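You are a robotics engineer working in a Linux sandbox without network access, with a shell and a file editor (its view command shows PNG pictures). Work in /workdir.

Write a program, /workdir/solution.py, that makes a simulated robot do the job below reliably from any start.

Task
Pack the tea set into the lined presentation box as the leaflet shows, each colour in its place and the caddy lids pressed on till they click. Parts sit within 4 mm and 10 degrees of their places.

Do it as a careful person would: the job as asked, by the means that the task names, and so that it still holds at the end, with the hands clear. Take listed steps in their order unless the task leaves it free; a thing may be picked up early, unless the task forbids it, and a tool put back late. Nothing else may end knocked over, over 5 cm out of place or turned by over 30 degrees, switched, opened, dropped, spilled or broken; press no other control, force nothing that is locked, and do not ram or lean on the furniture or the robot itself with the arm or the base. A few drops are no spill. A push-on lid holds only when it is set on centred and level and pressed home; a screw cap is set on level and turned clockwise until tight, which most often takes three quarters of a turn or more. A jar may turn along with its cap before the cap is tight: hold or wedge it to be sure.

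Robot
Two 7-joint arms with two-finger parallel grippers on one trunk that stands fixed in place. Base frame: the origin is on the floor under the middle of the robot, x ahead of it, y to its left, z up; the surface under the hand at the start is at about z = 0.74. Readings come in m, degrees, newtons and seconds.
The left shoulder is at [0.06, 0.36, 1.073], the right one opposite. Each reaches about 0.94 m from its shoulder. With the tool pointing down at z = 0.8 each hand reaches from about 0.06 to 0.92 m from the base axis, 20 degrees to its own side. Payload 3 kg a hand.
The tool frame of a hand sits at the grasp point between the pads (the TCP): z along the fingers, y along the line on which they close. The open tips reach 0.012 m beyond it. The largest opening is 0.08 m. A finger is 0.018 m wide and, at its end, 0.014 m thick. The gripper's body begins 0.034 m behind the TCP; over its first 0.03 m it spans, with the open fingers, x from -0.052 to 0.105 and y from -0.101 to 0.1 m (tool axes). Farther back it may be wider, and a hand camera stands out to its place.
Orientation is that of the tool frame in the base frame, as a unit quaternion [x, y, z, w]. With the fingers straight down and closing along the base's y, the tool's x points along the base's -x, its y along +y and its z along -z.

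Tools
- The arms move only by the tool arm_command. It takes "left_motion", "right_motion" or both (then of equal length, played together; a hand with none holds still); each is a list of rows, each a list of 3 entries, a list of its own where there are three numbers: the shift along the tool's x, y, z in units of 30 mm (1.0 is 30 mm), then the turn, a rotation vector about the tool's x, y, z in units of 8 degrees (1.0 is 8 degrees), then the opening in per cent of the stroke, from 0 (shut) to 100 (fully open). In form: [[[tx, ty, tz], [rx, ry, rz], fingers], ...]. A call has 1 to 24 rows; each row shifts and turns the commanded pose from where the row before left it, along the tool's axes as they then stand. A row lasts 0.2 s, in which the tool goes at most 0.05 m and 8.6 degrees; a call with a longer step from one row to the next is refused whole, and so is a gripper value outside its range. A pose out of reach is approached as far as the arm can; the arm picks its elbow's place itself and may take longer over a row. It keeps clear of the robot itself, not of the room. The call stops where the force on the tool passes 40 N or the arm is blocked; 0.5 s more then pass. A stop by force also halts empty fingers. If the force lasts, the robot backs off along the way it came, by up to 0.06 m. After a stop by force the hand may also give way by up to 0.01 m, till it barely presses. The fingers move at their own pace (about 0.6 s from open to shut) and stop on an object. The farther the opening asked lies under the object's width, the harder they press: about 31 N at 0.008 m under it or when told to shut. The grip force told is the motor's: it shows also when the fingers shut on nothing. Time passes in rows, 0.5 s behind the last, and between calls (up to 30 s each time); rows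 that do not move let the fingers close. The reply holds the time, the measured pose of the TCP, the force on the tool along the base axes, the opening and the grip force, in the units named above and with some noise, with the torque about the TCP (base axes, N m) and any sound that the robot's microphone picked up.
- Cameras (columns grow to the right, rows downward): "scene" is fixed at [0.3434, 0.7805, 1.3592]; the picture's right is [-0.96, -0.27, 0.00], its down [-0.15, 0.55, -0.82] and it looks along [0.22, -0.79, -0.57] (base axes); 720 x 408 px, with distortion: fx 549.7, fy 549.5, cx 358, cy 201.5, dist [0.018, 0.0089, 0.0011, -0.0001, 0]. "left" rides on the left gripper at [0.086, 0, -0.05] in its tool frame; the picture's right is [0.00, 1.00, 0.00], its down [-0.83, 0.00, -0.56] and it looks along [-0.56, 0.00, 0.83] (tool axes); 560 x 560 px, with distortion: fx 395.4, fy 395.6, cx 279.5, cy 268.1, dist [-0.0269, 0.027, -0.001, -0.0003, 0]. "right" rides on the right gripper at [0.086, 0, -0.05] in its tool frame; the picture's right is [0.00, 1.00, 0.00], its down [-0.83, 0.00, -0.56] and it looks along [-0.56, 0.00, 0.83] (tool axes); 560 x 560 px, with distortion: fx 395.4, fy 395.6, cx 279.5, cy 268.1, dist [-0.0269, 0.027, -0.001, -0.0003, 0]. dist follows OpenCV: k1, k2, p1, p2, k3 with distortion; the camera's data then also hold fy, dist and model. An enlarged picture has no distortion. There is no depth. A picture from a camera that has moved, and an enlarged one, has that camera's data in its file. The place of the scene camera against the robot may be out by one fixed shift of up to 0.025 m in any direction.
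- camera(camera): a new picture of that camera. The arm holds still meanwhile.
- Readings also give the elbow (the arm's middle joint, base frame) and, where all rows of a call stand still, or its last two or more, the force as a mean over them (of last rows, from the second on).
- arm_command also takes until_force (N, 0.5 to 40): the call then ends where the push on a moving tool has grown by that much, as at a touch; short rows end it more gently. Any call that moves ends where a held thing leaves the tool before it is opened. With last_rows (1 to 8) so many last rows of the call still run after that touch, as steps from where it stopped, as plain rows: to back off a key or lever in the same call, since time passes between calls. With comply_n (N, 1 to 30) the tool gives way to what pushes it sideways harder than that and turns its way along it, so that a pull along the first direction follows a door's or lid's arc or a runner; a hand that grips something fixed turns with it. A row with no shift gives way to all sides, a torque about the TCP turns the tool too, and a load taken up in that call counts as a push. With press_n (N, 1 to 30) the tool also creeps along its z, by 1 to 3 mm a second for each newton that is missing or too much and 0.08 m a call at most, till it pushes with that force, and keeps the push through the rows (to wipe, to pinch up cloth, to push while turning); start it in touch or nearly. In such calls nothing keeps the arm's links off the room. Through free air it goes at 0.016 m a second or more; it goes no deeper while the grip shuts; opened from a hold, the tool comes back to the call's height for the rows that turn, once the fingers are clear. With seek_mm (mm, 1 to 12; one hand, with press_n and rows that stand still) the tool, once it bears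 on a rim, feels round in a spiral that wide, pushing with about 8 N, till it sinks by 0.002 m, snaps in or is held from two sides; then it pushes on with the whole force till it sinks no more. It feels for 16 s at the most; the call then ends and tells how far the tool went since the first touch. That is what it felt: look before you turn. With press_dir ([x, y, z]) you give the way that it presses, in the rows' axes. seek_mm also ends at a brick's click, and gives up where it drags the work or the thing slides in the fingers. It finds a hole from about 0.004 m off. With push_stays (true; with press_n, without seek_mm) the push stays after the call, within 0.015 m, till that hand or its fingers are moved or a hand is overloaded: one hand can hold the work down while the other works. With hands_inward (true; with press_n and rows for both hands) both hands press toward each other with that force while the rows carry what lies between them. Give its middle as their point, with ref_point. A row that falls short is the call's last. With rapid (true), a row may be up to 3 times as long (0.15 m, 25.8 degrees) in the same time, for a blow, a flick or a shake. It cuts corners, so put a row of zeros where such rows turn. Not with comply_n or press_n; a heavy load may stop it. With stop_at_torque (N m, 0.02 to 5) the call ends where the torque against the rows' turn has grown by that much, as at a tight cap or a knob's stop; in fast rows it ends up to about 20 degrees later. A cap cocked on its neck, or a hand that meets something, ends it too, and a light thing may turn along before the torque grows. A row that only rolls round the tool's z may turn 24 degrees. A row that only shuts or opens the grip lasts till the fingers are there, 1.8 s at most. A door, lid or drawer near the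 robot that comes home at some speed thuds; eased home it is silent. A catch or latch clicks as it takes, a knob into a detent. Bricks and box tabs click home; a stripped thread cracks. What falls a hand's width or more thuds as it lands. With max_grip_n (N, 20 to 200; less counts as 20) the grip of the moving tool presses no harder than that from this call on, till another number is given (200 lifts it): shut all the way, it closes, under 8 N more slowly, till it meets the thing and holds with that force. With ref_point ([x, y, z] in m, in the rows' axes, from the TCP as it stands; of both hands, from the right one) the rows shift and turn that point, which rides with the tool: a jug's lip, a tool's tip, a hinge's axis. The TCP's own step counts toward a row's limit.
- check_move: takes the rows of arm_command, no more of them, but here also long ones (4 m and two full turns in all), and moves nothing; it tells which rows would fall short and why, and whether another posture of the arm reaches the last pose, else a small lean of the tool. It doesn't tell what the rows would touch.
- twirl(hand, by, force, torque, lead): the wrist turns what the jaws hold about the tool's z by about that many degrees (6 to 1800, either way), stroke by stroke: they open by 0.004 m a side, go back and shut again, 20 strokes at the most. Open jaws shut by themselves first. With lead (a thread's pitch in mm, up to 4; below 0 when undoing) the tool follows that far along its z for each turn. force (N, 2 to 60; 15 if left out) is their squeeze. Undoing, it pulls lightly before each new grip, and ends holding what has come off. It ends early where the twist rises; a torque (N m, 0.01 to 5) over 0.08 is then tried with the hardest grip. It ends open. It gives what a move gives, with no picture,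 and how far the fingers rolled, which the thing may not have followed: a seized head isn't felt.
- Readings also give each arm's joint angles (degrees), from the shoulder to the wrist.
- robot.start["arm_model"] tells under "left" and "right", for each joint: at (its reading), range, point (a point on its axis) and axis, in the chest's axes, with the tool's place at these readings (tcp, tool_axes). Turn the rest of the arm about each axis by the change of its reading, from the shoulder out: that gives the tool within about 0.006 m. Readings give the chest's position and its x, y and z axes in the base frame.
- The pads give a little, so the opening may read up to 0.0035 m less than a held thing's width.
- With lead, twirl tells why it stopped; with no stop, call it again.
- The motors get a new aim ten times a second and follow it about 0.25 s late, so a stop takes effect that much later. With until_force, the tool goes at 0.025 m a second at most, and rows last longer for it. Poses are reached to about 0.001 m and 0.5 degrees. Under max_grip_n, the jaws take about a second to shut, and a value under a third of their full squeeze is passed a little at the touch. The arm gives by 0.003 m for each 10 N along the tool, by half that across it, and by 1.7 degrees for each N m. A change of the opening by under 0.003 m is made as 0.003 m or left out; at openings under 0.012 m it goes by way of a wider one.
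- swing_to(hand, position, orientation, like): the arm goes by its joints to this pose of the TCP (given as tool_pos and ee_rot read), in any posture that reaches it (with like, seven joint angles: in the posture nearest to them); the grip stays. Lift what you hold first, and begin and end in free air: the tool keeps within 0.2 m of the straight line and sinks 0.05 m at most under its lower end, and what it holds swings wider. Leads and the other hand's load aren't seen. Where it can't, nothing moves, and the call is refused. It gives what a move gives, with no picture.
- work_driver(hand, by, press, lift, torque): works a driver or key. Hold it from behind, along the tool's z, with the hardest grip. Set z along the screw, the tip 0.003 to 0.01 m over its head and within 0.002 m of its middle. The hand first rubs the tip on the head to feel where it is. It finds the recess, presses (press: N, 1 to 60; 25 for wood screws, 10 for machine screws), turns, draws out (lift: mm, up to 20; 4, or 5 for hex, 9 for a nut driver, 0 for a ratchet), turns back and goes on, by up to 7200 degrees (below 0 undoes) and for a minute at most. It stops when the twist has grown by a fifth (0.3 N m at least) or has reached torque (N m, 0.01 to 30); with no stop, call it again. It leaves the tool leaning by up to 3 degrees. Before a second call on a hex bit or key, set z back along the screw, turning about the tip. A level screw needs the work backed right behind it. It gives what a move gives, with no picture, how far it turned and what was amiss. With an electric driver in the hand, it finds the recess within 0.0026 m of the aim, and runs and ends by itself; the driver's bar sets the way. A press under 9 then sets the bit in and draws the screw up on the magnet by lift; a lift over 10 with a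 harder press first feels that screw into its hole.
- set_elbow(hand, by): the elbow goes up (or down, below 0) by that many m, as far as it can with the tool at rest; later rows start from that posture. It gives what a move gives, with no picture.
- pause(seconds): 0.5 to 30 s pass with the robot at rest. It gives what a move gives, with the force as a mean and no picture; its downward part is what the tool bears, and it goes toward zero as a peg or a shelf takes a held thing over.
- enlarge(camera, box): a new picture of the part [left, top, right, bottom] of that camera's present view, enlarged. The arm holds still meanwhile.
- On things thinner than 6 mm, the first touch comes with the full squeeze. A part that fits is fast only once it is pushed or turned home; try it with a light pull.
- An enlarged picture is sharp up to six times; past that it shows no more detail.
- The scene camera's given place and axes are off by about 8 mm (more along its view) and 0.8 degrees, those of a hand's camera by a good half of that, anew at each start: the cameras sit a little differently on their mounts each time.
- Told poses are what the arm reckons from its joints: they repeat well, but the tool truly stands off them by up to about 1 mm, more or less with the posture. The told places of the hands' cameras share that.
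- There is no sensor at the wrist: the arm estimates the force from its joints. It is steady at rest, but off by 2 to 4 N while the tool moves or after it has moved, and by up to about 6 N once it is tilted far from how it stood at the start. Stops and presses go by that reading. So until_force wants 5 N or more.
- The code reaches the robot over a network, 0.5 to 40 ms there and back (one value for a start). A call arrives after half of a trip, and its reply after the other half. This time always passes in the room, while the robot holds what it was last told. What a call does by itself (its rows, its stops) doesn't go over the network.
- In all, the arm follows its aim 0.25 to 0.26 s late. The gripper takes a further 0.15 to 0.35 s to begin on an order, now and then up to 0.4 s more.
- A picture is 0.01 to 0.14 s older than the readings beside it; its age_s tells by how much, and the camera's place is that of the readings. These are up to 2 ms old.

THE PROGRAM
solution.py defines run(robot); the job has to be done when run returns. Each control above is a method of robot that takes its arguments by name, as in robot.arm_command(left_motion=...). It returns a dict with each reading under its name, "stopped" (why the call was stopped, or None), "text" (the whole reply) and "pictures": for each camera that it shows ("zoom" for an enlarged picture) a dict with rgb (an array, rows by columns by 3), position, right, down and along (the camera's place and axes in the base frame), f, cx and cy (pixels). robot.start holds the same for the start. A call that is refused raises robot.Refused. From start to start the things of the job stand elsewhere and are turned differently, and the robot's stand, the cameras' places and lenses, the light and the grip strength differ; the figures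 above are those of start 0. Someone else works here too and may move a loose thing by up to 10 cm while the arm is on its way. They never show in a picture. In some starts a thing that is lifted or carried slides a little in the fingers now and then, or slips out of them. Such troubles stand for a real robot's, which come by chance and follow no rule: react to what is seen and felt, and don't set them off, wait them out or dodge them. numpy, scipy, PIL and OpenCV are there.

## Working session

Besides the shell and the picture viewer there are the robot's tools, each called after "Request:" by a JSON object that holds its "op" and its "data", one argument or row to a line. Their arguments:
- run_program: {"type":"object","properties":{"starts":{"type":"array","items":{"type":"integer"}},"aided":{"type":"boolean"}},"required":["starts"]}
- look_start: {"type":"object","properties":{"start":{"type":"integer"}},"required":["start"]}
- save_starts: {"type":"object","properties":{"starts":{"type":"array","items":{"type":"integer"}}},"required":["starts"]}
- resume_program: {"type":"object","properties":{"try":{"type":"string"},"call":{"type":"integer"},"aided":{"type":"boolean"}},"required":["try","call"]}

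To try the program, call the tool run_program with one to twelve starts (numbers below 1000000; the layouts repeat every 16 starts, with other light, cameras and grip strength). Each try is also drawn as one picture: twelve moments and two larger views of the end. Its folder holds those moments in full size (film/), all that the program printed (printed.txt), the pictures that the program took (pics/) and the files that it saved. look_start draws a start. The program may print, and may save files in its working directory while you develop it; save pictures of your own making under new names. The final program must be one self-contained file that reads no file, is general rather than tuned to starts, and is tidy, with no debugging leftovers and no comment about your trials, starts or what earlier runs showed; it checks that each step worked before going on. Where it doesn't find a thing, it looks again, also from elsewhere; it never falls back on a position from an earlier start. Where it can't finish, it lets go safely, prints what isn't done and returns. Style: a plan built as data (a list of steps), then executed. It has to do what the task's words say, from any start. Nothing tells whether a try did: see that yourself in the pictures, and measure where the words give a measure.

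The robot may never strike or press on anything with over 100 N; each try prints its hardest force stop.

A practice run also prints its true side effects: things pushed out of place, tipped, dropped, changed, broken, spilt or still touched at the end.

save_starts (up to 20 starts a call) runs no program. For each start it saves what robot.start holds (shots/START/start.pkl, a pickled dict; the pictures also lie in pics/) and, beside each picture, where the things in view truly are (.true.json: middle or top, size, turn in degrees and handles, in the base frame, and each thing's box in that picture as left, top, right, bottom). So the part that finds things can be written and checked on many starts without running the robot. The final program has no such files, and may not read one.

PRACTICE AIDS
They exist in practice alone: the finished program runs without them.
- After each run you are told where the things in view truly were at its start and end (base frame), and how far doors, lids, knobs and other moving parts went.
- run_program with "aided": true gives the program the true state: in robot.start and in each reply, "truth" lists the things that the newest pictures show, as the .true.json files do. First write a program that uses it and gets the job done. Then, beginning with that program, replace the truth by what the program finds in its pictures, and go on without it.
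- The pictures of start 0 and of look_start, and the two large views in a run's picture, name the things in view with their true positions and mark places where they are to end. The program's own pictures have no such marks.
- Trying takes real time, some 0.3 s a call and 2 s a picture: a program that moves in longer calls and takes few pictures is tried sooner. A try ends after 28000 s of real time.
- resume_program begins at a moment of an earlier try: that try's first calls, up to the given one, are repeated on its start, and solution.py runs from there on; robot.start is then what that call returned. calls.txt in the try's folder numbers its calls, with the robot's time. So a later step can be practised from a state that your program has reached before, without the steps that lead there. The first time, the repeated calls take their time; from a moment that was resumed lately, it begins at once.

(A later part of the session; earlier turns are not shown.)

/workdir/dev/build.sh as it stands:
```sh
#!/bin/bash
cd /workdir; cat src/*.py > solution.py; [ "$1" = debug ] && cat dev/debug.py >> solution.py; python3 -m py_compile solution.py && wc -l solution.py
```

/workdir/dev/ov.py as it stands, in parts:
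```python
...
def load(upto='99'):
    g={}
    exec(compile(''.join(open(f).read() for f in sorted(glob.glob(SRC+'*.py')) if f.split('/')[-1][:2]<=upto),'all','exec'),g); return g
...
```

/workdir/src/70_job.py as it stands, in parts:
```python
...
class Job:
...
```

```bash
cd /workdir/dev; python3 - <<'E'
import pickle,numpy as np
l=pickle.load(open('/workdir/runs/015_start28/rec.pkl','rb'))
for i in (99,101): print(l[i][2]['text'],'\n')
print(l[100][2]['text'])
E
```

```text
t: 197.7
left_tool_pos: [0.3803, 0.4701, 1.0791]
left_ee_rot: [0.0, 1.0, 0.0, 0.002]
left_ft_force: [1.6, 0.0, 0.2]
left_mean force: [1.62, -0.05, 0.19]
left_ft_torque: [-0.18, 0.05, 0.12]
left_grip_width: 0.0524
left_grip_force: 0.0
left_joint angles: [-21.4, -38.9, 2.1, 153.5, 1.6, 65.1, -20.4]
left_elbow: [-0.064, 0.308, 1.371]
right_tool_pos: [0.6948, 0.134, 0.8879]
right_ee_rot: [0.963, 0.26, 0.063, -0.017]
right_ft_force: [1.3, -0.8, -1.9]
right_mean force: [1.57, -0.74, -1.84]
right_ft_torque: [0.27, 0.02, -0.17]
right_grip_width: 0.058
right_grip_force: 0.1
right_joint angles: [13.9, 66.6, 46.8, 57.0, -48.1, 65.0, -155.1]
right_elbow: [0.3491, -0.2271, 1.1459]
right joints allow a turn about the tool's z of: [290.0, -50.0]
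chest position: [-0.0001, 0.0, 1.0729]
chest axes: [[1.0, 0.0, 0.0], [0.0, 1.0, 0.0], [0.0, 0.0, 1.0]] 

t: 199.2
left_tool_pos: [0.3803, 0.4701, 1.0791]
left_ee_rot: [0.0, 1.0, 0.0, 0.002]
left_ft_force: [1.3, 0.1, 0.7]
left_ft_torque: [-0.13, 0.14, 0.09]
left_grip_width: 0.0524
left_grip_force: 0.0
left_joint angles: [-21.4, -38.9, 2.1, 153.5, 1.6, 65.1, -20.4]
left_elbow: [-0.064, 0.308, 1.371]
right_tool_pos: [0.695, 0.1339, 0.8879]
right_ee_rot: [0.963, 0.261, 0.065, -0.015]
right_ft_force: [1.1, 0.3, -0.1]
right_ft_torque: [0.1, -0.06, -0.08]
right_grip_width: 0.058
right_grip_force: 0.1
right_joint angles: [27.5, 58.3, 18.4, 59.1, -19.8, 57.8, -164.2]
right_elbow: [0.323, -0.1939, 1.1729]
right hand out of reach, approached as far as the arm can: row 1
chest position: [-0.0001, 0.0001, 1.0729]
chest axes: [[1.0, 0.0, 0.0], [0.0, 1.0, 0.0], [0.0, 0.0, 1.0]] 

taken
```

```bash
cd /workdir; dev/build.sh debug
cat > dev/sum.sh <<'E'
#!/bin/bash
# summary of debug runs
for r in "$@"; do echo "== $r"; grep "TROUBLE\|TEXT\|RELAY\|EARLY\|END\|REFUSED\|Traceback\|Error\|STOCK.*lost \['" /workdir/runs/$r/log.txt | grep -v "heard: snap$\|final\|out of reach, approached as far as the arm can: row 1$" | cut -c1-${W:-170} | head -${N:-25}; done
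E
chmod +x dev/sum.sh
```

```text
1961 solution.py
```

Request:
{"op": "run_program", "data": {
  "starts": [16,17,18,20,21,22]
}}

```text
start 16: the program ran to its end; ended at 734 s after 369 calls; force stops 0; side effects: none; picture: runs/016_start16/film.png
truly, at the start (base frame, m): lined presentation box middle [0.685, 0.054, 0.759], turned -89.0 degrees; tasting cup middle [0.455, 0.055, 0.754], turned -105.0 degrees; tasting cup middle [0.586, 0.305, 0.754], turned 178.0 degrees; tasting cup middle [0.669, 0.343, 0.754], turned 99.0 degrees; tasting cup middle [0.427, 0.256, 0.754], turned 124.0 degrees; tasting cup middle [0.764, 0.277, 0.754], turned 84.0 degrees; tasting cup middle [0.528, -0.057, 0.754], turned 177.0 degrees; little teapot middle [0.863, 0.345, 0.765], turned -167.0 degrees; little teapot lid middle [0.846, 0.233, 0.754], turned 108.0 degrees; sharing pitcher middle [0.844, 0.126, 0.764], turned -174.0 degrees; tea strainer middle [0.85, 0.01, 0.75], turned 90.0 degrees; sample caddy middle [0.477, -0.299, 0.765], turned -88.0 degrees; sample caddy middle [0.553, -0.298, 0.765], turned 145.0 degrees; cup coaster middle [0.75, -0.174, 0.772], turned -80.0 degrees; cup coaster middle [0.755, -0.199, 0.772], turned -80.0 degrees; cup coaster middle [0.759, -0.223, 0.772], turned -80.0 degrees
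truly, at the end (base frame, m): lined presentation box middle [0.685, 0.054, 0.759], turned -89.0 degrees; tasting cup middle [0.671, 0.182, 0.764], turned -19.0 degrees; tasting cup middle [0.673, 0.118, 0.764], turned 168.0 degrees; tasting cup middle [0.674, 0.055, 0.764], turned 98.0 degrees; tasting cup middle [0.609, 0.182, 0.764], turned -115.0 degrees; tasting cup middle [0.609, 0.116, 0.764], turned 4.0 degrees; tasting cup middle [0.612, 0.052, 0.764], turned 116.0 degrees; little teapot middle [0.75, 0.089, 0.775], turned -89.0 degrees; little teapot lid middle [0.751, 0.082, 0.804], turned -92.0 degrees; sharing pitcher middle [0.751, -0.007, 0.774], turned -179.0 degrees; tea strainer middle [0.751, -0.006, 0.796], turned 85.0 degrees; sample caddy middle [0.748, 0.186, 0.775], turned -28.0 degrees; sample caddy middle [0.752, -0.075, 0.775], turned -155.0 degrees; cup coaster middle [0.681, -0.083, 0.777], turned -89.0 degrees; cup coaster middle [0.68, -0.058, 0.777], turned -89.0 degrees; cup coaster middle [0.678, -0.033, 0.777], turned 91.0 degrees
the green lid did not click
the green lid did not click
the green lid did not click
the green lid did not click
Not done: green lid

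start 17: the program ran to its end; ended at 1324 s after 686 calls; force stops 0; side effects: none; picture: runs/016_start17/film.png
truly, at the start (base frame, m): lined presentation box middle [0.691, 0.045, 0.759], turned -90.0 degrees; tasting cup middle [0.522, 0.086, 0.754], turned 163.0 degrees; tasting cup middle [0.499, 0.341, 0.754], turned -54.0 degrees; tasting cup middle [0.704, 0.351, 0.754], turned 114.0 degrees; tasting cup middle [0.462, 0.185, 0.754], turned -92.0 degrees; tasting cup middle [0.786, 0.268, 0.754], turned -27.0 degrees; tasting cup middle [0.489, -0.053, 0.754], turned -126.0 degrees; little teapot middle [0.9, 0.34, 0.765], turned 135.0 degrees; little teapot lid middle [0.573, 0.297, 0.754], turned -94.0 degrees; sharing pitcher middle [0.847, 0.149, 0.764], turned 173.0 degrees; tea strainer middle [0.905, -0.248, 0.75], turned 47.0 degrees; sample caddy middle [0.618, -0.22, 0.765], turned -74.0 degrees; sample caddy middle [0.474, -0.277, 0.765], turned -169.0 degrees; cup coaster middle [0.769, -0.222, 0.772], turned -102.0 degrees; cup coaster middle [0.763, -0.246, 0.772], turned -102.0 degrees; cup coaster middle [0.758, -0.271, 0.772], turned -102.0 degrees
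truly, at the end (base frame, m): lined presentation box middle [0.691, 0.045, 0.759], turned -91.0 degrees; tasting cup middle [0.681, 0.174, 0.764], turned -107.0 degrees; tasting cup middle [0.681, 0.109, 0.764], turned -64.0 degrees; tasting cup middle [0.68, 0.045, 0.764], turned 114.0 degrees; tasting cup middle [0.619, 0.173, 0.764], turned -132.0 degrees; tasting cup middle [0.618, 0.11, 0.764], turned -37.0 degrees; tasting cup middle [0.618, 0.046, 0.764], turned -146.0 degrees; little teapot middle [0.755, 0.079, 0.775], turned -90.0 degrees; little teapot lid middle [0.754, 0.072, 0.804], turned -89.0 degrees; sharing pitcher middle [0.755, -0.015, 0.774], turned 179.0 degrees; tea strainer middle [0.755, -0.014, 0.796], turned -13.0 degrees; sample caddy middle [0.757, 0.175, 0.775], turned -95.0 degrees; sample caddy middle [0.754, -0.086, 0.775], turned 130.0 degrees; cup coaster middle [0.682, -0.093, 0.777], turned -90.0 degrees; cup coaster middle [0.683, -0.067, 0.777], turned -91.0 degrees; cup coaster middle [0.483, -0.075, 0.743], turned 40.0 degrees
the teapot did not go in
the red lid was not gripped
the red lid did not click
the red lid did not click
the red lid did not click
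the coaster 2 did not go in
the coaster 2 is not where it was
the coaster 2 was not found
the coaster 2 was not found
the coaster 2 was not found
the pot lid does not sit right
the pot lid is not where it was
the pot lid is not where it was
the pot lid is not where it was
the pot lid is not where it was
the hand met something above the pot lid
the pot lid is not where it was
Not done: pot lid, red lid, coaster 2

start 18: the program ran to its end; ended at 728 s after 377 calls; force stops 0; side effects: none; picture: runs/016_start18/film.png
truly, at the start (base frame, m): lined presentation box middle [0.68, 0.05, 0.759], turned -90.0 degrees; tasting cup middle [0.689, 0.34, 0.754], turned 94.0 degrees; tasting cup middle [0.505, 0.306, 0.754], turned -113.0 degrees; tasting cup middle [0.775, 0.286, 0.754], turned -105.0 degrees; tasting cup middle [0.518, 0.079, 0.754], turned -142.0 degrees; tasting cup middle [0.415, 0.092, 0.754], turned 156.0 degrees; tasting cup middle [0.695, 0.264, 0.754], turned 92.0 degrees; little teapot middle [0.906, 0.369, 0.765], turned -5.0 degrees; little teapot lid middle [0.631, 0.278, 0.754], turned -13.0 degrees; sharing pitcher middle [0.843, 0.133, 0.764], turned -179.0 degrees; tea strainer middle [0.839, -0.002, 0.75], turned 94.0 degrees; sample caddy middle [0.655, -0.185, 0.765], turned -140.0 degrees; sample caddy middle [0.635, -0.278, 0.765], turned 103.0 degrees; cup coaster middle [0.748, -0.201, 0.772], turned -83.0 degrees; cup coaster middle [0.751, -0.226, 0.772], turned -83.0 degrees; cup coaster middle [0.754, -0.251, 0.772], turned -83.0 degrees
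truly, at the end (base frame, m): lined presentation box middle [0.681, 0.051, 0.759], turned -90.0 degrees; tasting cup middle [0.67, 0.179, 0.764], turned 73.0 degrees; tasting cup middle [0.671, 0.115, 0.764], turned -124.0 degrees; tasting cup middle [0.67, 0.051, 0.764], turned -95.0 degrees; tasting cup middle [0.608, 0.179, 0.764], turned -102.0 degrees; tasting cup middle [0.607, 0.115, 0.764], turned 86.0 degrees; tasting cup middle [0.607, 0.05, 0.764], turned 132.0 degrees; little teapot middle [0.746, 0.087, 0.775], turned -87.0 degrees; little teapot lid middle [0.747, 0.081, 0.804], turned -91.0 degrees; sharing pitcher middle [0.745, -0.011, 0.774], turned 180.0 degrees; tea strainer middle [0.744, -0.012, 0.796], turned 94.0 degrees; sample caddy middle [0.745, 0.182, 0.775], turned -50.0 degrees; sample caddy middle [0.746, -0.08, 0.775], turned 43.0 degrees; cup coaster middle [0.674, -0.086, 0.777], turned -90.0 degrees; cup coaster middle [0.674, -0.061, 0.777], turned -90.0 degrees; cup coaster middle [0.674, -0.036, 0.777], turned 90.0 degrees
the teapot does not sit right
the hand met something above the coaster 1
The tea set is packed.

start 20: the program ran to its end; ended at 725 s after 366 calls; force stops 0; side effects: none; picture: runs/016_start20/film.png
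truly, at the start (base frame, m): lined presentation box middle [0.68, 0.05, 0.759], turned -90.0 degrees; tasting cup middle [0.646, 0.36, 0.754], turned 33.0 degrees; tasting cup middle [0.432, 0.247, 0.754], turned -170.0 degrees; tasting cup middle [0.732, 0.35, 0.754], turned -136.0 degrees; tasting cup middle [0.522, 0.269, 0.754], turned 161.0 degrees; tasting cup middle [0.838, 0.199, 0.754], turned 70.0 degrees; little teapot middle [0.834, 0.305, 0.765], turned -75.0 degrees; little teapot lid middle [0.939, 0.351, 0.754], turned -95.0 degrees; sharing pitcher middle [0.845, 0.097, 0.764], turned 7.0 degrees; tea strainer middle [0.84, -0.009, 0.75], turned 99.0 degrees; sample caddy middle [0.7, -0.244, 0.765], turned -176.0 degrees; sample caddy middle [0.81, -0.315, 0.765], turned 179.0 degrees; cup coaster middle [0.781, -0.171, 0.772], turned -87.0 degrees; cup coaster middle [0.782, -0.196, 0.772], turned -87.0 degrees; cup coaster middle [0.784, -0.221, 0.772], turned -87.0 degrees; cup coaster middle [0.785, -0.246, 0.772], turned -87.0 degrees
truly, at the end (base frame, m): lined presentation box middle [0.681, 0.05, 0.759], turned -90.0 degrees; tasting cup middle [0.67, 0.179, 0.764], turned -7.0 degrees; tasting cup middle [0.668, 0.114, 0.764], turned 90.0 degrees; tasting cup middle [0.669, 0.051, 0.764], turned -136.0 degrees; tasting cup middle [0.607, 0.177, 0.764], turned 121.0 degrees; tasting cup middle [0.606, 0.114, 0.764], turned 60.0 degrees; tasting cup middle [0.607, 0.049, 0.764], turned 113.0 degrees; little teapot middle [0.745, 0.085, 0.775], turned -90.0 degrees; little teapot lid middle [0.744, 0.078, 0.804], turned -90.0 degrees; sharing pitcher middle [0.748, -0.012, 0.774], turned -179.0 degrees; tea strainer middle [0.749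, -0.011, 0.796], turned 10.0 degrees; sample caddy middle [0.745, 0.182, 0.775], turned -117.0 degrees; sample caddy middle [0.746, -0.079, 0.775], turned -141.0 degrees; cup coaster middle [0.674, -0.087, 0.777], turned -90.0 degrees; cup coaster middle [0.674, -0.061, 0.777], turned -90.0 degrees; cup coaster middle [0.674, -0.036, 0.777], turned -90.0 degrees
the red caddy is not where it was
The tea set is packed.

start 21: the program ran to its end; ended at 657 s after 339 calls; force stops 0; side effects: none; picture: runs/016_start21/film.png
truly, at the start (base frame, m): lined presentation box middle [0.63, 0.0, 0.759], turned -90.0 degrees; tasting cup middle [0.413, 0.175, 0.754], turned 46.0 degrees; tasting cup middle [0.631, 0.303, 0.754], turned -153.0 degrees; tasting cup middle [0.704, 0.211, 0.754], turned 93.0 degrees; tasting cup middle [0.536, 0.266, 0.754], turned -164.0 degrees; tasting cup middle [0.864, 0.298, 0.754], turned 134.0 degrees; tasting cup middle [0.402, 0.26, 0.754], turned -12.0 degrees; little teapot middle [0.73, 0.307, 0.765], turned -61.0 degrees; little teapot lid middle [0.785, 0.093, 0.754], turned -92.0 degrees; sharing pitcher middle [0.799, 0.034, 0.764], turned 179.0 degrees; tea strainer middle [0.794, -0.141, 0.75], turned 77.0 degrees; sample caddy middle [0.406, -0.151, 0.765], turned 160.0 degrees; sample caddy middle [0.437, -0.074, 0.765], turned -118.0 degrees; cup coaster middle [0.708, -0.235, 0.772], turned -95.0 degrees; cup coaster middle [0.706, -0.26, 0.772], turned -95.0 degrees; cup coaster middle [0.704, -0.284, 0.772], turned -95.0 degrees
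truly, at the end (base frame, m): lined presentation box middle [0.63, 0.0, 0.759], turned -90.0 degrees; tasting cup middle [0.619, 0.127, 0.764], turned -44.0 degrees; tasting cup middle [0.619, 0.064, 0.764], turned -163.0 degrees; tasting cup middle [0.618, -0.001, 0.764], turned 112.0 degrees; tasting cup middle [0.557, 0.128, 0.764], turned 155.0 degrees; tasting cup middle [0.556, 0.064, 0.764], turned 54.0 degrees; tasting cup middle [0.555, -0.001, 0.764], turned 58.0 degrees; little teapot middle [0.695, 0.034, 0.775], turned -91.0 degrees; little teapot lid middle [0.694, 0.028, 0.804], turned -87.0 degrees; sharing pitcher middle [0.696, -0.063, 0.774], turned -180.0 degrees; tea strainer middle [0.697, -0.063, 0.796], turned 96.0 degrees; sample caddy middle [0.695, 0.131, 0.775], turned -140.0 degrees; sample caddy middle [0.695, -0.13, 0.775], turned -179.0 degrees; cup coaster middle [0.621, -0.137, 0.777], turned -90.0 degrees; cup coaster middle [0.622, -0.112, 0.777], turned -90.0 degrees; cup coaster middle [0.623, -0.086, 0.777], turned -90.0 degrees
the green cup did not go in
The tea set is packed.

start 22: the program ran to its end; ended at 910 s after 481 calls; force stops 0; side effects: none; picture: runs/016_start22/film.png
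truly, at the start (base frame, m): lined presentation box middle [0.517, -0.06, 0.759], turned 170.0 degrees; tasting cup middle [0.673, 0.186, 0.754], turned 179.0 degrees; tasting cup middle [0.598, 0.149, 0.754], turned -173.0 degrees; tasting cup middle [0.509, 0.169, 0.754], turned 5.0 degrees; tasting cup middle [0.593, 0.222, 0.754], turned 165.0 degrees; tasting cup middle [0.78, -0.038, 0.754], turned -92.0 degrees; tasting cup middle [0.383, 0.176, 0.754], turned 37.0 degrees; little teapot middle [0.847, 0.235, 0.765], turned 55.0 degrees; little teapot lid middle [0.818, 0.042, 0.754], turned 76.0 degrees; sharing pitcher middle [0.77, 0.134, 0.764], turned -12.0 degrees; tea strainer middle [0.85, -0.09, 0.75], turned 90.0 degrees; sample caddy middle [0.545, -0.308, 0.765], turned 124.0 degrees; sample caddy middle [0.931, -0.357, 0.765], turned 51.0 degrees; cup coaster middle [0.815, -0.262, 0.772], turned -112.0 degrees; cup coaster middle [0.805, -0.285, 0.772], turned -112.0 degrees; cup coaster middle [0.796, -0.309, 0.772], turned -112.0 degrees
truly, at the end (base frame, m): lined presentation box middle [0.517, -0.06, 0.759], turned 170.0 degrees; tasting cup middle [0.645, -0.072, 0.764], turned -92.0 degrees; tasting cup middle [0.582, -0.061, 0.764], turned -124.0 degrees; tasting cup middle [0.52, -0.048, 0.764], turned -25.0 degrees; tasting cup middle [0.656, -0.011, 0.764], turned -57.0 degrees; tasting cup middle [0.593, 0.001, 0.764], turned 19.0 degrees; tasting cup middle [0.531, 0.011, 0.764], turned -2.0 degrees; little teapot middle [0.539, -0.128, 0.775], turned 170.0 degrees; little teapot lid middle [0.533, -0.129, 0.805], turned -176.0 degrees; sharing pitcher middle [0.443, -0.114, 0.774], turned 78.0 degrees; tea strainer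 middle [0.442, -0.115, 0.796], turned -110.0 degrees; sample caddy middle [0.634, -0.146, 0.775], turned 144.0 degrees; sample caddy middle [0.377, -0.099, 0.775], turned -109.0 degrees; cup coaster middle [0.384, -0.027, 0.777], turned -10.0 degrees; cup coaster middle [0.409, -0.032, 0.777], turned 170.0 degrees; cup coaster middle [0.433, -0.036, 0.777], turned 169.0 degrees
the green cup is not where it was
the pot lid does not sit right
the pot lid does not sit right
the pot lid is not where it was
the pot lid is not where it was
the pot lid was not found
the pot lid was not found
Not done: pot lid
```

```bash
cd /workdir; N=14 dev/sum.sh 016_start16 016_start17 016_start18 016_start20 016_start21 016_start22
```

```text
== 016_start16
  97  200.2 == CHOOSE red caddy right RELAY price 4.7 [0.476, -0.3, 0.782] [-0.0, -0.0, 0.0] open 64.0  0.2s
 178  359.2 !! TROUBLE the green lid did not click
 183  369.2 !! TROUBLE the green lid did not click
 188  379.0 !! TROUBLE the green lid did not click
 193  389.0 !! TROUBLE the green lid did not click
 333  657.3 == CHOOSE scoop right RELAY price 11.4 [0.83, -0.164, 0.766] [-92.0, -33.0, -0.0] open 30.0  1.4s
 369  733.6 END real 698 cpu 51
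== 016_start17
  54  114.7 !! TROUBLE the teapot did not go in
 140  276.4 !! TROUBLE the red lid was not gripped
 168  333.8 !! TROUBLE the red lid did not click
 173  343.4 !! TROUBLE the red lid did not click
 178  353.0 !! TROUBLE the red lid did not click
 289  554.2 !! TROUBLE the coaster 2 did not go in
 312  597.9 !! TROUBLE the coaster 2 is not where it was
 318  609.4 STOCK 2s table 0.74 lost ['coaster 2'] box [0.6916, 0.0452, 0.7404]
 346  655.2 STOCK 9s table 0.74 lost ['coaster 2'] box [0.6917, 0.0453, 0.7398]
 346  655.2 !! TROUBLE the coaster 2 was not found
 353  676.9 STOCK 3s table 0.74 lost ['coaster 2'] box [0.6916, 0.0452, 0.74]
 383  726.5 STOCK 10s table 0.74 lost ['coaster 2'] box [0.6917, 0.0453, 0.7398]
 383  726.5 !! TROUBLE the coaster 2 was not found
 390  749.0 STOCK 3s table 0.74 lost ['coaster 2'] box [0.6916, 0.0454, 0.7401]
== 016_start18
  44   92.0 == CHOOSE teapot left RELAY price 14.7 [0.912, 0.369, 0.771] [2.0, 21.0, -0.0] open 79.2  0.8s
  78  176.7    TEXT the left tool went since the first touch: [0.0026, -0.0027, -0.0016]
  88  192.8 !! TROUBLE the teapot does not sit right
 347  669.1 !! TROUBLE the hand met something above the coaster 1
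 377  727.6 END real 728 cpu 47
== 016_start20
  27   39.0 == EARLY strainer right RELAY price 9.8 [0.841, -0.009, 0.764] [180.0, -27.0, 0.0] open 74.0  0.4s
  54  113.5 == CHOOSE pitcher left RELAY price 6.5 [0.846, 0.098, 0.781] [-28.0, 14.0, 0.0] open 68.0  0.6s
 114  228.9 == CHOOSE red caddy right RELAY price 4.5 [0.701, -0.244, 0.782] [0.0, -0.0, 0.0] open 64.0  0.2s
 118  240.6 !! TROUBLE the red caddy is not where it was
 124  248.9 == CHOOSE red caddy right RELAY price 4.3 [0.625, -0.298, 0.782] [160.0, -0.0, 0.0] open 64.0  0.1s
 198  410.2    TEXT the right tool went since the first touch: [-0.0001, 0.0008, -0.0004]
 366  725.0 END real 657 cpu 48
== 016_start21
 171  337.8 !! TROUBLE the green cup did not go in
 339  656.6 END real 625 cpu 40
== 016_start22
 161  322.1 !! TROUBLE the green cup is not where it was
 341  664.0 !! TROUBLE the pot lid does not sit right
 361  697.4 !! TROUBLE the pot lid does not sit right
 363  700.5 !! TROUBLE the pot lid is not where it was
 369  712.5 STOCK 1s table 0.74 lost ['pot lid'] box [0.5165, -0.0608, 0.7403]
 399  763.9 !! TROUBLE the pot lid is not where it was
 406  775.5 STOCK 1s table 0.74 lost ['pot lid'] box [0.5166, -0.0607, 0.7397]
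 435  822.0 STOCK 2s table 0.74 lost ['pot lid'] box [0.5167, -0.0605, 0.7399]
 435  822.0 !! TROUBLE the pot lid was not found
 442  837.2 STOCK 0s table 0.74 lost ['pot lid'] box [0.5167, -0.0605, 0.7399]
 472  886.7 STOCK 2s table 0.74 lost ['pot lid'] box [0.5167, -0.0607, 0.7398]
 472  886.7 !! TROUBLE the pot lid was not found
 479  901.5 STOCK 1s table 0.74 lost ['pot lid'] box [0.5164, -0.0607, 0.7403]
 481  910.4 END real 786 cpu 52
```

```bash
cd /workdir; cat > dev/lg.sh <<'E'
#!/bin/bash
# lg.sh run from to [grep -v pattern]
awk -v a=$2 -v b=$3 '$1>=a && $1<=b' /workdir/runs/$1/log.txt | grep -v "seat price\|${4:-zzzz}" | sed 's/ q $//; s/  */ /g; s/, /,/g; s/r\[-*0.0,-*0.0,-*0.0\]//' | cut -c1-${W:-170}
E
chmod +x dev/lg.sh; n=$(grep "CHOOSE green lid" runs/016_start16/log.txt | head -1 | awk '{print $1}'); dev/lg.sh 016_start16 $((n-8)) $((n+34))
```

```text
 151 310.8 l feel n8 STOP z 76.1 err [0.8,-0.6,4.8] 0.0deg w 44.3 F [0.7,0.3,0.9]
 152 311.8 l move n1 z 75.9 err [0.0,0.0,-0.2] 0.0deg w 58.3 F [0.7,0.1,-0.7]
 153 313.9 l move n8 z 145.8 err [-0.5,-0.1,-0.1] 0.0deg w 58.3 F [0.4,-0.3,-1.9]
 154 313.9 fit CADDY_LID pic [154] score 0.87 seen 1.00 d[2.0,0.2,0.0] 
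 154 313.9 fit CADDY_LID pic [154] score 0.88 seen 1.00 d[0.1,-0.5,-0.7] 
 155 315.6 l move n3 z 113.5 err [-0.1,0.4,-0.3] 0.3deg w 0.0 F [0.0,0.1,-1.8]
 156 317.4 l feel n6 z 88.3 err [0.0,0.1,0.5] 0.5deg w 0.0 F [0.2,-0.6,-0.1]
 157 322.1 TEXT heard: snap
 157 322.1 l feel n23 STOP z 84.5 err [1.0,-0.2,18.9] 0.3deg w 0.0 F [0.6,0.3,-0.1]
 158 324.2 l move n8 z 154.1 err [-0.9,0.0,-0.4] 0.1deg w 0.0 F [-0.2,0.0,-1.5]
 159 324.2 fit CADDY_LID pic [159] score 0.70 seen 1.00 d[0.9,-0.4,0.0] 
 159 324.2 fit CADDY_LID pic [159] score 0.66 seen 1.00 d[0.1,-0.8,-1.9] 
 159 324.2 == CHOOSE green lid right direct price 0.8 [0.631,-0.322,0.76] [-60.0,-0.0,0.0] open 64.2 0.0s
 160 327.7 l move n14 z 342.2 err [0.1,-1.1,2.2] 0.6deg w 0.0 F [0.7,-0.7,-1.3] q [-5.0,-40.0,-12.0,153.0,-9.0,67.0,-11.0]
 161 330.4 r move n11 z 90.4 err [-0.6,0.3,-0.1] 0.2deg w 64.1 F [0.1,-0.9,0.0] q [-16.0,28.0,20.0,122.0,-16.0,33.0,75.0]
 162 330.4 fit CADDY_LID pic [162] score 0.93 seen 1.00 d[0.9,0.5,0.0] 
 162 330.4 final green lid right direct price 0.0 [0.632,-0.321,0.76] [-60.0,-0.0,0.0] open 64.2 0.1s
 163 333.0 r feel n10 z 45.9 err [0.2,0.1,-0.6] 0.3deg w 64.1 F [0.5,0.1,0.8]
 164 335.6 r feel n10 z 20.7 err [0.4,-0.2,0.2] 0.3deg w 64.1 F [-0.3,-2.1,0.8]
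 165 337.3 r move n1 z 20.5 err [0.1,-0.1,-0.2] 0.3deg w 44.3 F [0.3,-2.0,1.0]
 166 338.8 r move n5 z 50.8 err [-0.8,0.0,0.3] 0.1deg w 44.3 F [1.5,-1.0,-2.2]
 167 341.8 r move n12 z 109.4 err [-0.0,0.4,0.8] 0.5deg w 44.3 F [-1.6,-1.1,0.4] q [9.0,52.0,19.0,74.0,-18.0,56.0,92.0]
 168 341.8 fit CADDY_LID pic [168] score 0.91 seen 0.68 held d[1.8,-0.3,-0.5] r[-0.0,-0.6,-0.0]
 168 341.8 fit CADDY pic [168] score 0.94 seen 0.60 d[1.2,1.0,1.1] 
 169 343.7 r feel n6 z 86.5 err [0.1,0.4,-0.6] 0.4deg w 44.3 F [-0.2,1.1,-0.8]
 170 345.8 r feel n8 z 75.6 err [0.5,-0.2,3.0] 0.2deg w 44.3 F [-1.2,0.3,4.8]
 171 346.7 TEXT heard: snap
 171 346.7 r move n1 z 73.2 err [-0.5,0.0,-2.4] 0.0deg w 58.3 F [-0.4,-0.1,2.3]
 172 348.9 r move n8 z 143.5 err [-0.5,-0.4,0.3] 0.0deg w 58.3 F [-1.0,-0.8,-0.5]
 173 348.9 fit CADDY_LID pic [173] score 0.78 seen 1.00 d[0.8,-0.9,0.0] 
 173 348.9 fit CADDY_LID pic [173] score 0.80 seen 1.00 d[0.5,-0.5,-2.3] 
 174 350.6 r move n3 z 114.4 err [0.5,0.2,0.3] 0.1deg w 0.0 F [-0.6,-0.2,-0.6]
 175 352.6 r feel n7 z 87.2 err [-0.4,-0.1,-0.9] 0.0deg w 0.0 F [-1.6,1.0,-0.8]
 176 357.1 r feel n22 STOP z 85.4 err [0.4,0.8,19.5] 0.3deg w 0.0 F [-1.5,-0.9,2.6]
 177 359.2 r move n8 z 154.7 err [-0.6,-0.4,-0.7] 0.5deg w 0.0 F [-0.1,0.3,-4.1]
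 178 359.2 fit CADDY_LID pic [178] score 0.76 seen 1.00 d[1.1,-0.6,0.0] 
 178 359.2 fit CADDY_LID pic [178] score 0.77 seen 1.00 d[0.7,0.1,-2.0] 
 178 359.2 !! TROUBLE the green lid did not click
 179 360.5 r move n3 z 114.3 err [0.2,0.0,0.2] 0.4deg w 0.0 F [0.3,-0.7,-1.7]
 180 362.5 r feel n7 z 88.3 err [0.5,-0.3,0.2] 0.1deg w 0.0 F [-0.3,-1.6,-0.3]
 181 367.1 r feel n23 STOP z 85.5 err [1.8,0.2,19.6] 0.2deg w 0.0 F [0.7,-2.6,3.3]
 182 369.2 r move n8 z 154.7 err [-1.7,-0.7,-0.8] 0.5deg w 0.0 F [-2.5,-0.6,-0.2]
 183 369.2 fit CADDY_LID pic [183] score 0.77 seen 1.00 d[1.4,0.2,0.0] 
 183 369.2 fit CADDY_LID pic [183] score 0.76 seen 1.00 d[1.1,0.7,-2.2] 
 183 369.2 !! TROUBLE the green lid did not click
 184 370.5 r move n3 z 114.0 err [0.7,0.2,-0.1] 0.2deg w 0.0 F [-0.8,-0.6,-0.2]
 185 372.2 r feel n6 z 88.4 err [-0.4,0.4,0.3] 0.2deg w 0.0 F [-0.1,-0.3,0.7]
 186 376.9 r feel n23 STOP z 85.7 err [0.9,0.3,19.8] 0.4deg w 0.0 F [-1.3,0.3,2.1]
 187 379.0 r move n8 z 154.6 err [-1.3,-1.0,-1.1] 0.0deg w 0.0 F [-1.0,-0.1,-1.4]
 188 379.0 fit CADDY_LID pic [188] score 0.78 seen 1.00 d[1.5,0.3,0.0] 
 188 379.0 fit CADDY_LID pic [188] score 0.78 seen 1.00 d[1.2,0.9,-2.1] 
 188 379.0 !! TROUBLE the green lid did not click
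 189 380.3 r move n3 z 114.8 err [0.1,0.2,0.7] 0.1deg w 0.0 F [0.7,-0.1,0.8]
 190 382.2 r feel n7 z 88.2 err [-0.2,0.4,0.1] 0.1deg w 0.0 F [-2.2,1.5,1.3]
 191 386.9 r feel n23 STOP z 85.5 err [1.2,0.9,19.6] 0.1deg w 0.0 F [-1.2,-1.0,1.8]
 192 389.0 r move n8 z 154.7 err [-1.1,-0.7,-0.8] 0.0deg w 0.0 F [-1.3,-0.1,-0.8]
 193 389.0 fit CADDY_LID pic [193] score 0.78 seen 1.00 d[1.6,-0.0,0.0] 
 193 389.0 fit CADDY_LID pic [193] score 0.76 seen 1.00 d[1.4,0.5,-2.1] 
 193 389.0 !! TROUBLE the green lid did not click
 193 389.0 == CHOOSE green cup left direct price 3.6 [0.426,0.256,0.769] [-160.0,7.0,0.0] open 66.0 0.4s
```

```bash
cd /workdir; dev/lg.sh 016_start17 41 80; echo; dev/lg.sh 016_start17 132 168
```

```text
 41 89.5 l move n8 z 116.6 err [-0.6,0.8,-3.6] 0.0deg w 61.6 F [1.9,2.0,-2.5]
 42 90.6 l move n3 z 120.2 err [-0.1,-0.1,-0.0] 0.0deg w 61.6 F [1.1,-0.2,-3.4]
 43 90.6 fit PITCHER pic [43] score 0.95 seen 1.00 d[0.1,0.3,0.0] r[0.0,0.0,0.4]
 43 90.6 fit PITCHER pic [43] score 0.93 seen 1.00 d[0.2,0.3,-2.7] r[0.0,0.0,0.4]
 43 90.6 == CHOOSE teapot left direct price 8.5 [0.896,0.345,0.77] [-177.0,-14.0,-0.0] open 79.2 0.5s
 45 98.5 l move n31 z 99.1 err [-0.2,0.1,-1.2] 0.2deg w 79.4 F [0.4,-1.8,-0.5] q [-14.0,71.0,31.0,49.0,-37.0,53.0,-163.0]
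 46 98.5 fit TEAPOT pic [46] score 0.81 seen 1.00 d[0.9,0.3,0.0] r[0.0,0.0,-0.4]
 46 98.5 final teapot left direct price 7.3 [0.896,0.346,0.77] [-177.0,-14.0,0.0] open 79.2 0.4s
 47 101.2 l feel n10 z 56.5 err [0.2,-0.2,0.2] 0.2deg w 79.4 F [-0.8,-0.5,-1.5]
 48 103.8 l feel n10 z 30.0 err [-0.1,0.6,-0.3] 0.3deg w 79.4 F [0.5,-0.8,-2.0]
 49 105.4 l move n1 z 30.0 err [0.0,-0.1,0.0] 0.0deg w 60.8 F [0.2,-1.2,-1.5]
 50 106.9 l move n5 z 59.8 err [-0.5,0.1,-0.2] 0.0deg w 60.8 F [0.1,-0.6,-4.1]
 51 108.3 TEXT left hand out of reach,approached as far as the arm can: row 1
 53 114.7 l move n26 z 83.3 err [-0.6,0.8,0.8] 0.2deg w 60.8 F [0.5,0.6,-2.4] q [30.0,70.0,-16.0,41.0,11.0,82.0,-22.0]
 54 114.7 fit TEAPOT pic [54] score 0.83 seen 0.50 held d[1.1,-0.1,-1.5] r[0.0,-0.6,-0.1]
 54 114.7 fit TEAPOT pic [54] score 0.82 seen 0.50 held d[1.2,-0.1,-1.6] r[0.0,-0.7,-0.1]
 54 114.7 fit TEAPOT pic [54] score 0.82 seen 0.50 held d[1.2,-0.1,-1.6] r[0.0,-0.7,-0.1]
 54 114.7 fit BOX pic [54] score 0.97 seen 0.11 d[-0.4,0.1,0.0] 
 54 114.7 seat None
 54 114.7 seat None
 54 114.7 !! TROUBLE the teapot did not go in
 55 116.6 l move n6 z 120.0 err [0.6,-0.1,0.0] 0.1deg w 60.8 F [0.9,-1.8,-1.9]
 56 116.6 fit TEAPOT pic [56] score 0.74 seen 0.50 held d[0.4,-0.5,-0.3] r[0.1,-0.1,-0.4]
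 56 116.6 fit TEAPOT pic [56] score 0.74 seen 0.50 held d[0.5,-0.5,-0.4] r[0.1,-0.3,-0.4]
 56 116.6 fit TEAPOT pic [56] score 0.74 seen 0.50 held d[0.4,-0.5,-0.4] r[0.1,-0.3,-0.4]
 57 120.0 l move n13 z 78.3 err [-0.6,-0.2,0.1] 0.2deg w 60.2 F [-0.1,0.9,-2.5] q [64.0,20.0,-17.0,135.0,-4.0,38.0,-31.0]
 58 122.3 l feel n9 z 42.7 err [0.6,-0.4,0.5] 0.3deg w 60.2 F [0.1,0.1,-2.8]
 59 124.3 l feel n9 STOP z 31.5 err [-0.6,-0.4,8.3] 0.5deg w 60.2 F [-0.3,0.5,-1.2]
 60 125.2 l move n1 z 31.5 err [0.0,0.0,0.0] 0.0deg w 75.3 F [-0.4,0.5,-1.5]
 61 127.3 l move n8 z 101.5 err [0.5,0.2,0.0] 0.0deg w 75.3 F [0.6,-1.5,-0.8]
 61 127.3 == CHOOSE teapot left direct price 1.0 [0.39,0.03,0.768] [-82.0,-0.0,0.0] open 79.2 0.0s
 62 128.8 l move n5 z 98.3 err [0.2,-0.3,-0.2] 0.4deg w 79.4 F [-0.8,-0.9,-1.3]
 63 128.8 fit TEAPOT pic [63] score 0.76 seen 1.00 d[1.1,0.8,0.0] r[0.0,0.0,1.4]
 63 128.8 fit TEAPOT pic [63] score 0.72 seen 1.00 d[-0.1,-0.0,0.0] r[0.0,0.0,1.8]
 63 128.8 final teapot left direct price 0.5 [0.39,0.029,0.768] [-81.0,-0.0,0.0] open 79.2 0.1s
 64 131.5 l feel n10 z 54.3 err [0.1,-0.2,-0.2] 0.2deg w 79.4 F [-0.6,-0.2,-2.2]
 65 134.0 l feel n10 z 28.4 err [-0.1,-0.0,-0.1] 0.2deg w 79.4 F [0.1,0.4,-1.0]
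 66 135.6 l move n1 z 28.4 err [-0.1,0.0,0.0] 0.0deg w 60.8 F [-0.1,-0.1,-0.9]
 67 137.1 l move n5 z 58.4 err [-0.4,0.0,0.0] 0.0deg w 60.8 F [3.2,0.7,-3.0]
 68 140.8 l move n16 z 79.5 err [0.5,1.5,-1.0] 0.3deg w 60.8 F [1.6,0.7,-2.0] q [35.0,57.0,-18.0,71.0,19.0,56.0,-29.0]
 69 140.8 fit TEAPOT pic [69] score 0.79 seen 0.30 held d[0.0,-0.4,-1.0] r[-0.0,0.2,-0.9]
 69 140.8 fit TEAPOT pic [69] score 0.79 seen 0.30 held d[0.1,-0.4,-1.0] r[0.0,0.1,-0.8]
 69 140.8 fit TEAPOT pic [69] score 0.78 seen 0.30 held d[0.1,-0.4,-1.1] r[-0.0,-0.0,-0.8]
 69 140.8 fit BOX pic [69] score 0.97 seen 0.10 d[0.4,-0.3,-0.1] 
 70 142.7 l feel n6 z 58.3 err [-0.2,0.1,0.9] 0.4deg w 60.8 F [0.4,0.3,-0.3]
 71 146.2 l feel n13 STOP z 38.4 err [0.9,-0.2,3.5] 0.1deg w 60.8 F [0.4,-0.1,-0.5]
 72 147.6 l move n1 z 38.4 err [-0.9,-0.2,0.0] 0.0deg w 69.7 F [0.5,0.3,-0.2]
 73 149.7 l move n8 z 108.5 err [-0.1,0.8,0.1] 0.0deg w 69.7 F [0.1,-1.0,-2.1]
 74 149.7 fit TEAPOT pic [74] score 0.70 seen 1.00 d[0.8,0.3,0.0] r[0.0,0.0,-0.2]
 74 149.7 fit TEAPOT pic [74] score 0.80 seen 1.00 d[0.2,-0.3,-1.9] r[0.0,0.0,0.1]
 74 149.7 == CHOOSE strainer right direct price 4.4 [0.906,-0.248,0.76] [180.0,-27.0,0.0] open 74.0 0.1s
 75 154.2 l move n16 z 339.2 err [0.6,0.2,-0.8] 0.4deg w 69.7 F [-1.0,-0.2,-1.1] q [18.0,-46.0,-32.0,152.0,-24.0,70.0,2.0]
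 77 161.6 r move n31 z 89.7 err [-0.4,0.9,-0.1] 0.2deg w 74.0 F [0.4,0.1,0.6] q [-7.0,69.0,25.0,58.0,-43.0,34.0,-151.0]
 78 161.6 fit STRAINER pic [78] score 0.93 seen 1.00 d[-0.3,-0.5,0.0] 
 78 161.6 final strainer right direct price 3.0 [0.905,-0.248,0.76] [180.0,-27.0,0.0] open 74.0 0.2s
 79 164.2 r feel n10 z 46.0 err [-0.5,0.0,0.2] 0.2deg w 74.0 F [0.5,0.0,2.4]
 80 166.8 r feel n10 z 20.3 err [0.4,-0.5,0.5] 0.5deg w 74.0 F [0.6,0.3,2.3]

 132 259.1 fit CADDY pic [132] score 0.91 seen 1.00 d[-0.1,0.4,0.0] 
 132 259.1 fit CADDY pic [132] score 0.93 seen 1.00 d[-1.1,0.4,-2.0] 
 132 259.1 == CHOOSE red lid left direct price 1.4 [0.489,-0.171,0.76] [0.0,-0.0,0.0] open 64.2 0.0s
 133 263.3 r move n15 z 340.7 err [-0.7,0.9,0.7] 0.3deg w 52.1 F [-0.2,1.7,0.0] q [2.0,-41.0,-19.0,153.0,-13.0,67.0,-7.0]
 134 267.4 l move n18 z 89.1 err [3.4,1.1,-1.4] 0.3deg w 64.0 F [-0.7,0.0,-1.2] q [27.0,46.0,28.0,94.0,-27.0,48.0,67.0]
 135 268.5 l move n3 z 90.3 err [-0.2,0.1,-0.2] 0.3deg w 64.0 F [-1.4,-0.7,-1.1]
 136 268.5 fit CADDY_LID pic [136] score 0.94 seen 1.00 d[-0.5,0.2,0.0] 
 136 268.5 final red lid left direct price 0.4 [0.488,-0.171,0.76] [-0.0,-0.0,0.0] open 64.2 0.1s
 137 271.1 l feel n10 z 46.3 err [0.7,0.4,-0.2] 0.4deg w 64.0 F [0.0,-0.5,-0.8]
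 138 273.6 l feel n10 z 20.7 err [-0.2,-1.2,0.2] 0.5deg w 64.0 F [0.8,0.1,-2.5]
 139 275.1 l move n1 z 19.5 err [-0.1,0.7,-1.2] 0.0deg w 0.0 F [1.2,0.9,-1.8]
 140 276.4 l move n1 z 19.5 err [0.0,0.0,0.0] 0.0deg w 64.5 F [1.2,0.9,-1.7]
 140 276.4 !! TROUBLE the red lid was not gripped
 141 279.1 l move n11 z 121.0 err [-0.5,-0.6,1.0] 0.0deg w 64.5 F [1.4,0.5,-2.3] q [26.0,42.0,30.0,95.0,-26.0,49.0,66.0]
 142 283.2 l move n18 z 342.4 err [-0.2,-1.0,2.4] 0.5deg w 64.5 F [0.0,-1.3,-0.9] q [-19.0,-39.0,0.0,153.0,-0.0,66.0,-18.0]
 143 285.7 r move n10 z 244.5 err [1.1,0.8,1.2] 0.2deg w 79.9 F [-0.2,0.7,-0.1] q [20.0,-0.0,2.0,130.0,8.0,68.0,18.0]
 145 288.9 r move n13 z 243.4 err [0.5,-0.5,0.1] 0.5deg w 79.9 F [-1.6,1.8,-0.8] q [22.0,-2.0,4.0,133.0,-16.0,63.0,-40.0]
 147 292.4 r move n15 z 242.7 err [-0.4,0.4,-0.4] 0.3deg w 79.9 F [0.5,0.1,-0.5] q [24.0,-14.0,2.0,154.0,-49.0,25.0,-96.0]
 148 292.4 fit BOX pic [144,146,148] score 0.99 seen 0.61 d[-0.7,-0.0,0.0] 
 148 292.4 fit CADDY_LID pic [144,146,148] score 0.95 seen 3.00 d[0.0,0.4,0.0] 
 148 292.4 fit CUP pic [144,146,148] score 0.90 seen 0.82 d[0.1,0.0,0.0] 
 148 292.4 fit CUP pic [144,146,148] score 0.90 seen 3.00 d[-0.3,0.0,0.0] 
 148 292.4 STOCK 0s table 0.74 lost [] box [0.6913,0.0449,0.74]
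 148 292.4 == CHOOSE red lid left direct price 1.7 [0.542,-0.201,0.76] [-0.0,-0.0,0.0] open 64.2 0.0s
 150 300.1 r move n31 z 340.1 err [0.3,0.0,0.1] 0.2deg w 79.9 F [0.3,0.4,-0.4] q [-11.0,-39.0,-7.0,153.0,-5.0,66.0,-14.0]
 151 304.4 l move n19 z 92.1 err [-0.8,-0.3,1.6] 0.2deg w 64.5 F [-1.2,2.3,-2.6] q [30.0,55.0,27.0,76.0,-26.0,55.0,62.0]
 152 304.4 fit CADDY_LID pic [152] score 0.93 seen 1.00 d[-0.1,-0.1,0.0] 
 152 304.4 final red lid left direct price 0.6 [0.542,-0.201,0.76] [0.0,-0.0,0.0] open 64.2 0.1s
 153 307.0 l feel n10 z 46.6 err [0.3,-0.9,0.1] 0.1deg w 64.5 F [0.8,-0.3,-1.6]
 154 309.5 l feel n10 z 20.7 err [0.4,0.3,0.2] 0.2deg w 64.5 F [-0.6,0.9,-3.2]
 155 311.1 l move n1 z 20.5 err [-0.1,0.0,-0.2] 0.0deg w 44.0 F [-0.6,0.9,-3.3]
 156 312.6 l move n5 z 50.8 err [0.0,0.2,0.3] 0.0deg w 44.0 F [-1.2,-0.2,-2.8]
 157 316.5 l move n17 z 108.6 err [-0.4,-0.2,0.1] 0.5deg w 44.0 F [1.1,0.0,0.7] q [-4.0,49.0,24.0,83.0,-23.0,53.0,28.0]
 158 316.5 fit CADDY_LID pic [158] score 0.94 seen 0.66 held d[0.6,0.1,-0.6] r[0.0,0.2,-0.0]
 158 316.5 fit CADDY pic [158] score 0.93 seen 0.60 d[-1.1,-0.1,1.1] 
 159 318.3 l feel n6 z 87.0 err [-0.2,-0.0,-0.0] 0.2deg w 44.0 F [-1.3,0.3,-1.1]
 160 320.4 l feel n8 z 75.5 err [1.0,-0.2,3.0] 0.2deg w 44.0 F [-0.1,-1.8,3.6]
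 161 321.9 TEXT heard: snap
 161 321.9 l move n1 z 75.5 err [-0.1,0.0,0.0] 0.0deg w 58.1 F [0.6,-1.8,-1.6]
 162 324.0 l move n8 z 143.0 err [-0.8,0.4,-2.5] 0.0deg w 58.1 F [-0.6,0.4,-1.2]
 163 324.0 fit CADDY_LID pic [163] score 0.87 seen 1.00 d[1.4,-0.1,0.0] 
 163 324.0 fit CADDY_LID pic [163] score 0.86 seen 1.00 d[-0.7,-0.3,-0.6] 
 164 325.7 l move n3 z 114.1 err [0.0,0.3,-0.0] 0.3deg w 0.0 F [-0.2,-1.6,-0.2]
 165 327.4 l feel n6 z 87.9 err [0.4,-0.2,-0.2] 0.3deg w 0.0 F [1.4,-0.3,-0.9]
 166 331.7 l feel n23 STOP z 85.4 err [1.0,-0.3,19.5] 0.2deg w 0.0 F [1.8,0.7,2.1]
 167 333.8 l move n8 z 154.5 err [-2.0,0.5,-0.9] 0.2deg w 0.0 F [0.6,-1.5,-1.7]
 168 333.8 fit CADDY_LID pic [168] score 0.84 seen 1.00 d[0.9,-0.0,0.0] 
 168 333.8 fit CADDY_LID pic [168] score 0.88 seen 1.00 d[-1.2,-0.2,-0.3] 
 168 333.8 !! TROUBLE the red lid did not click
```

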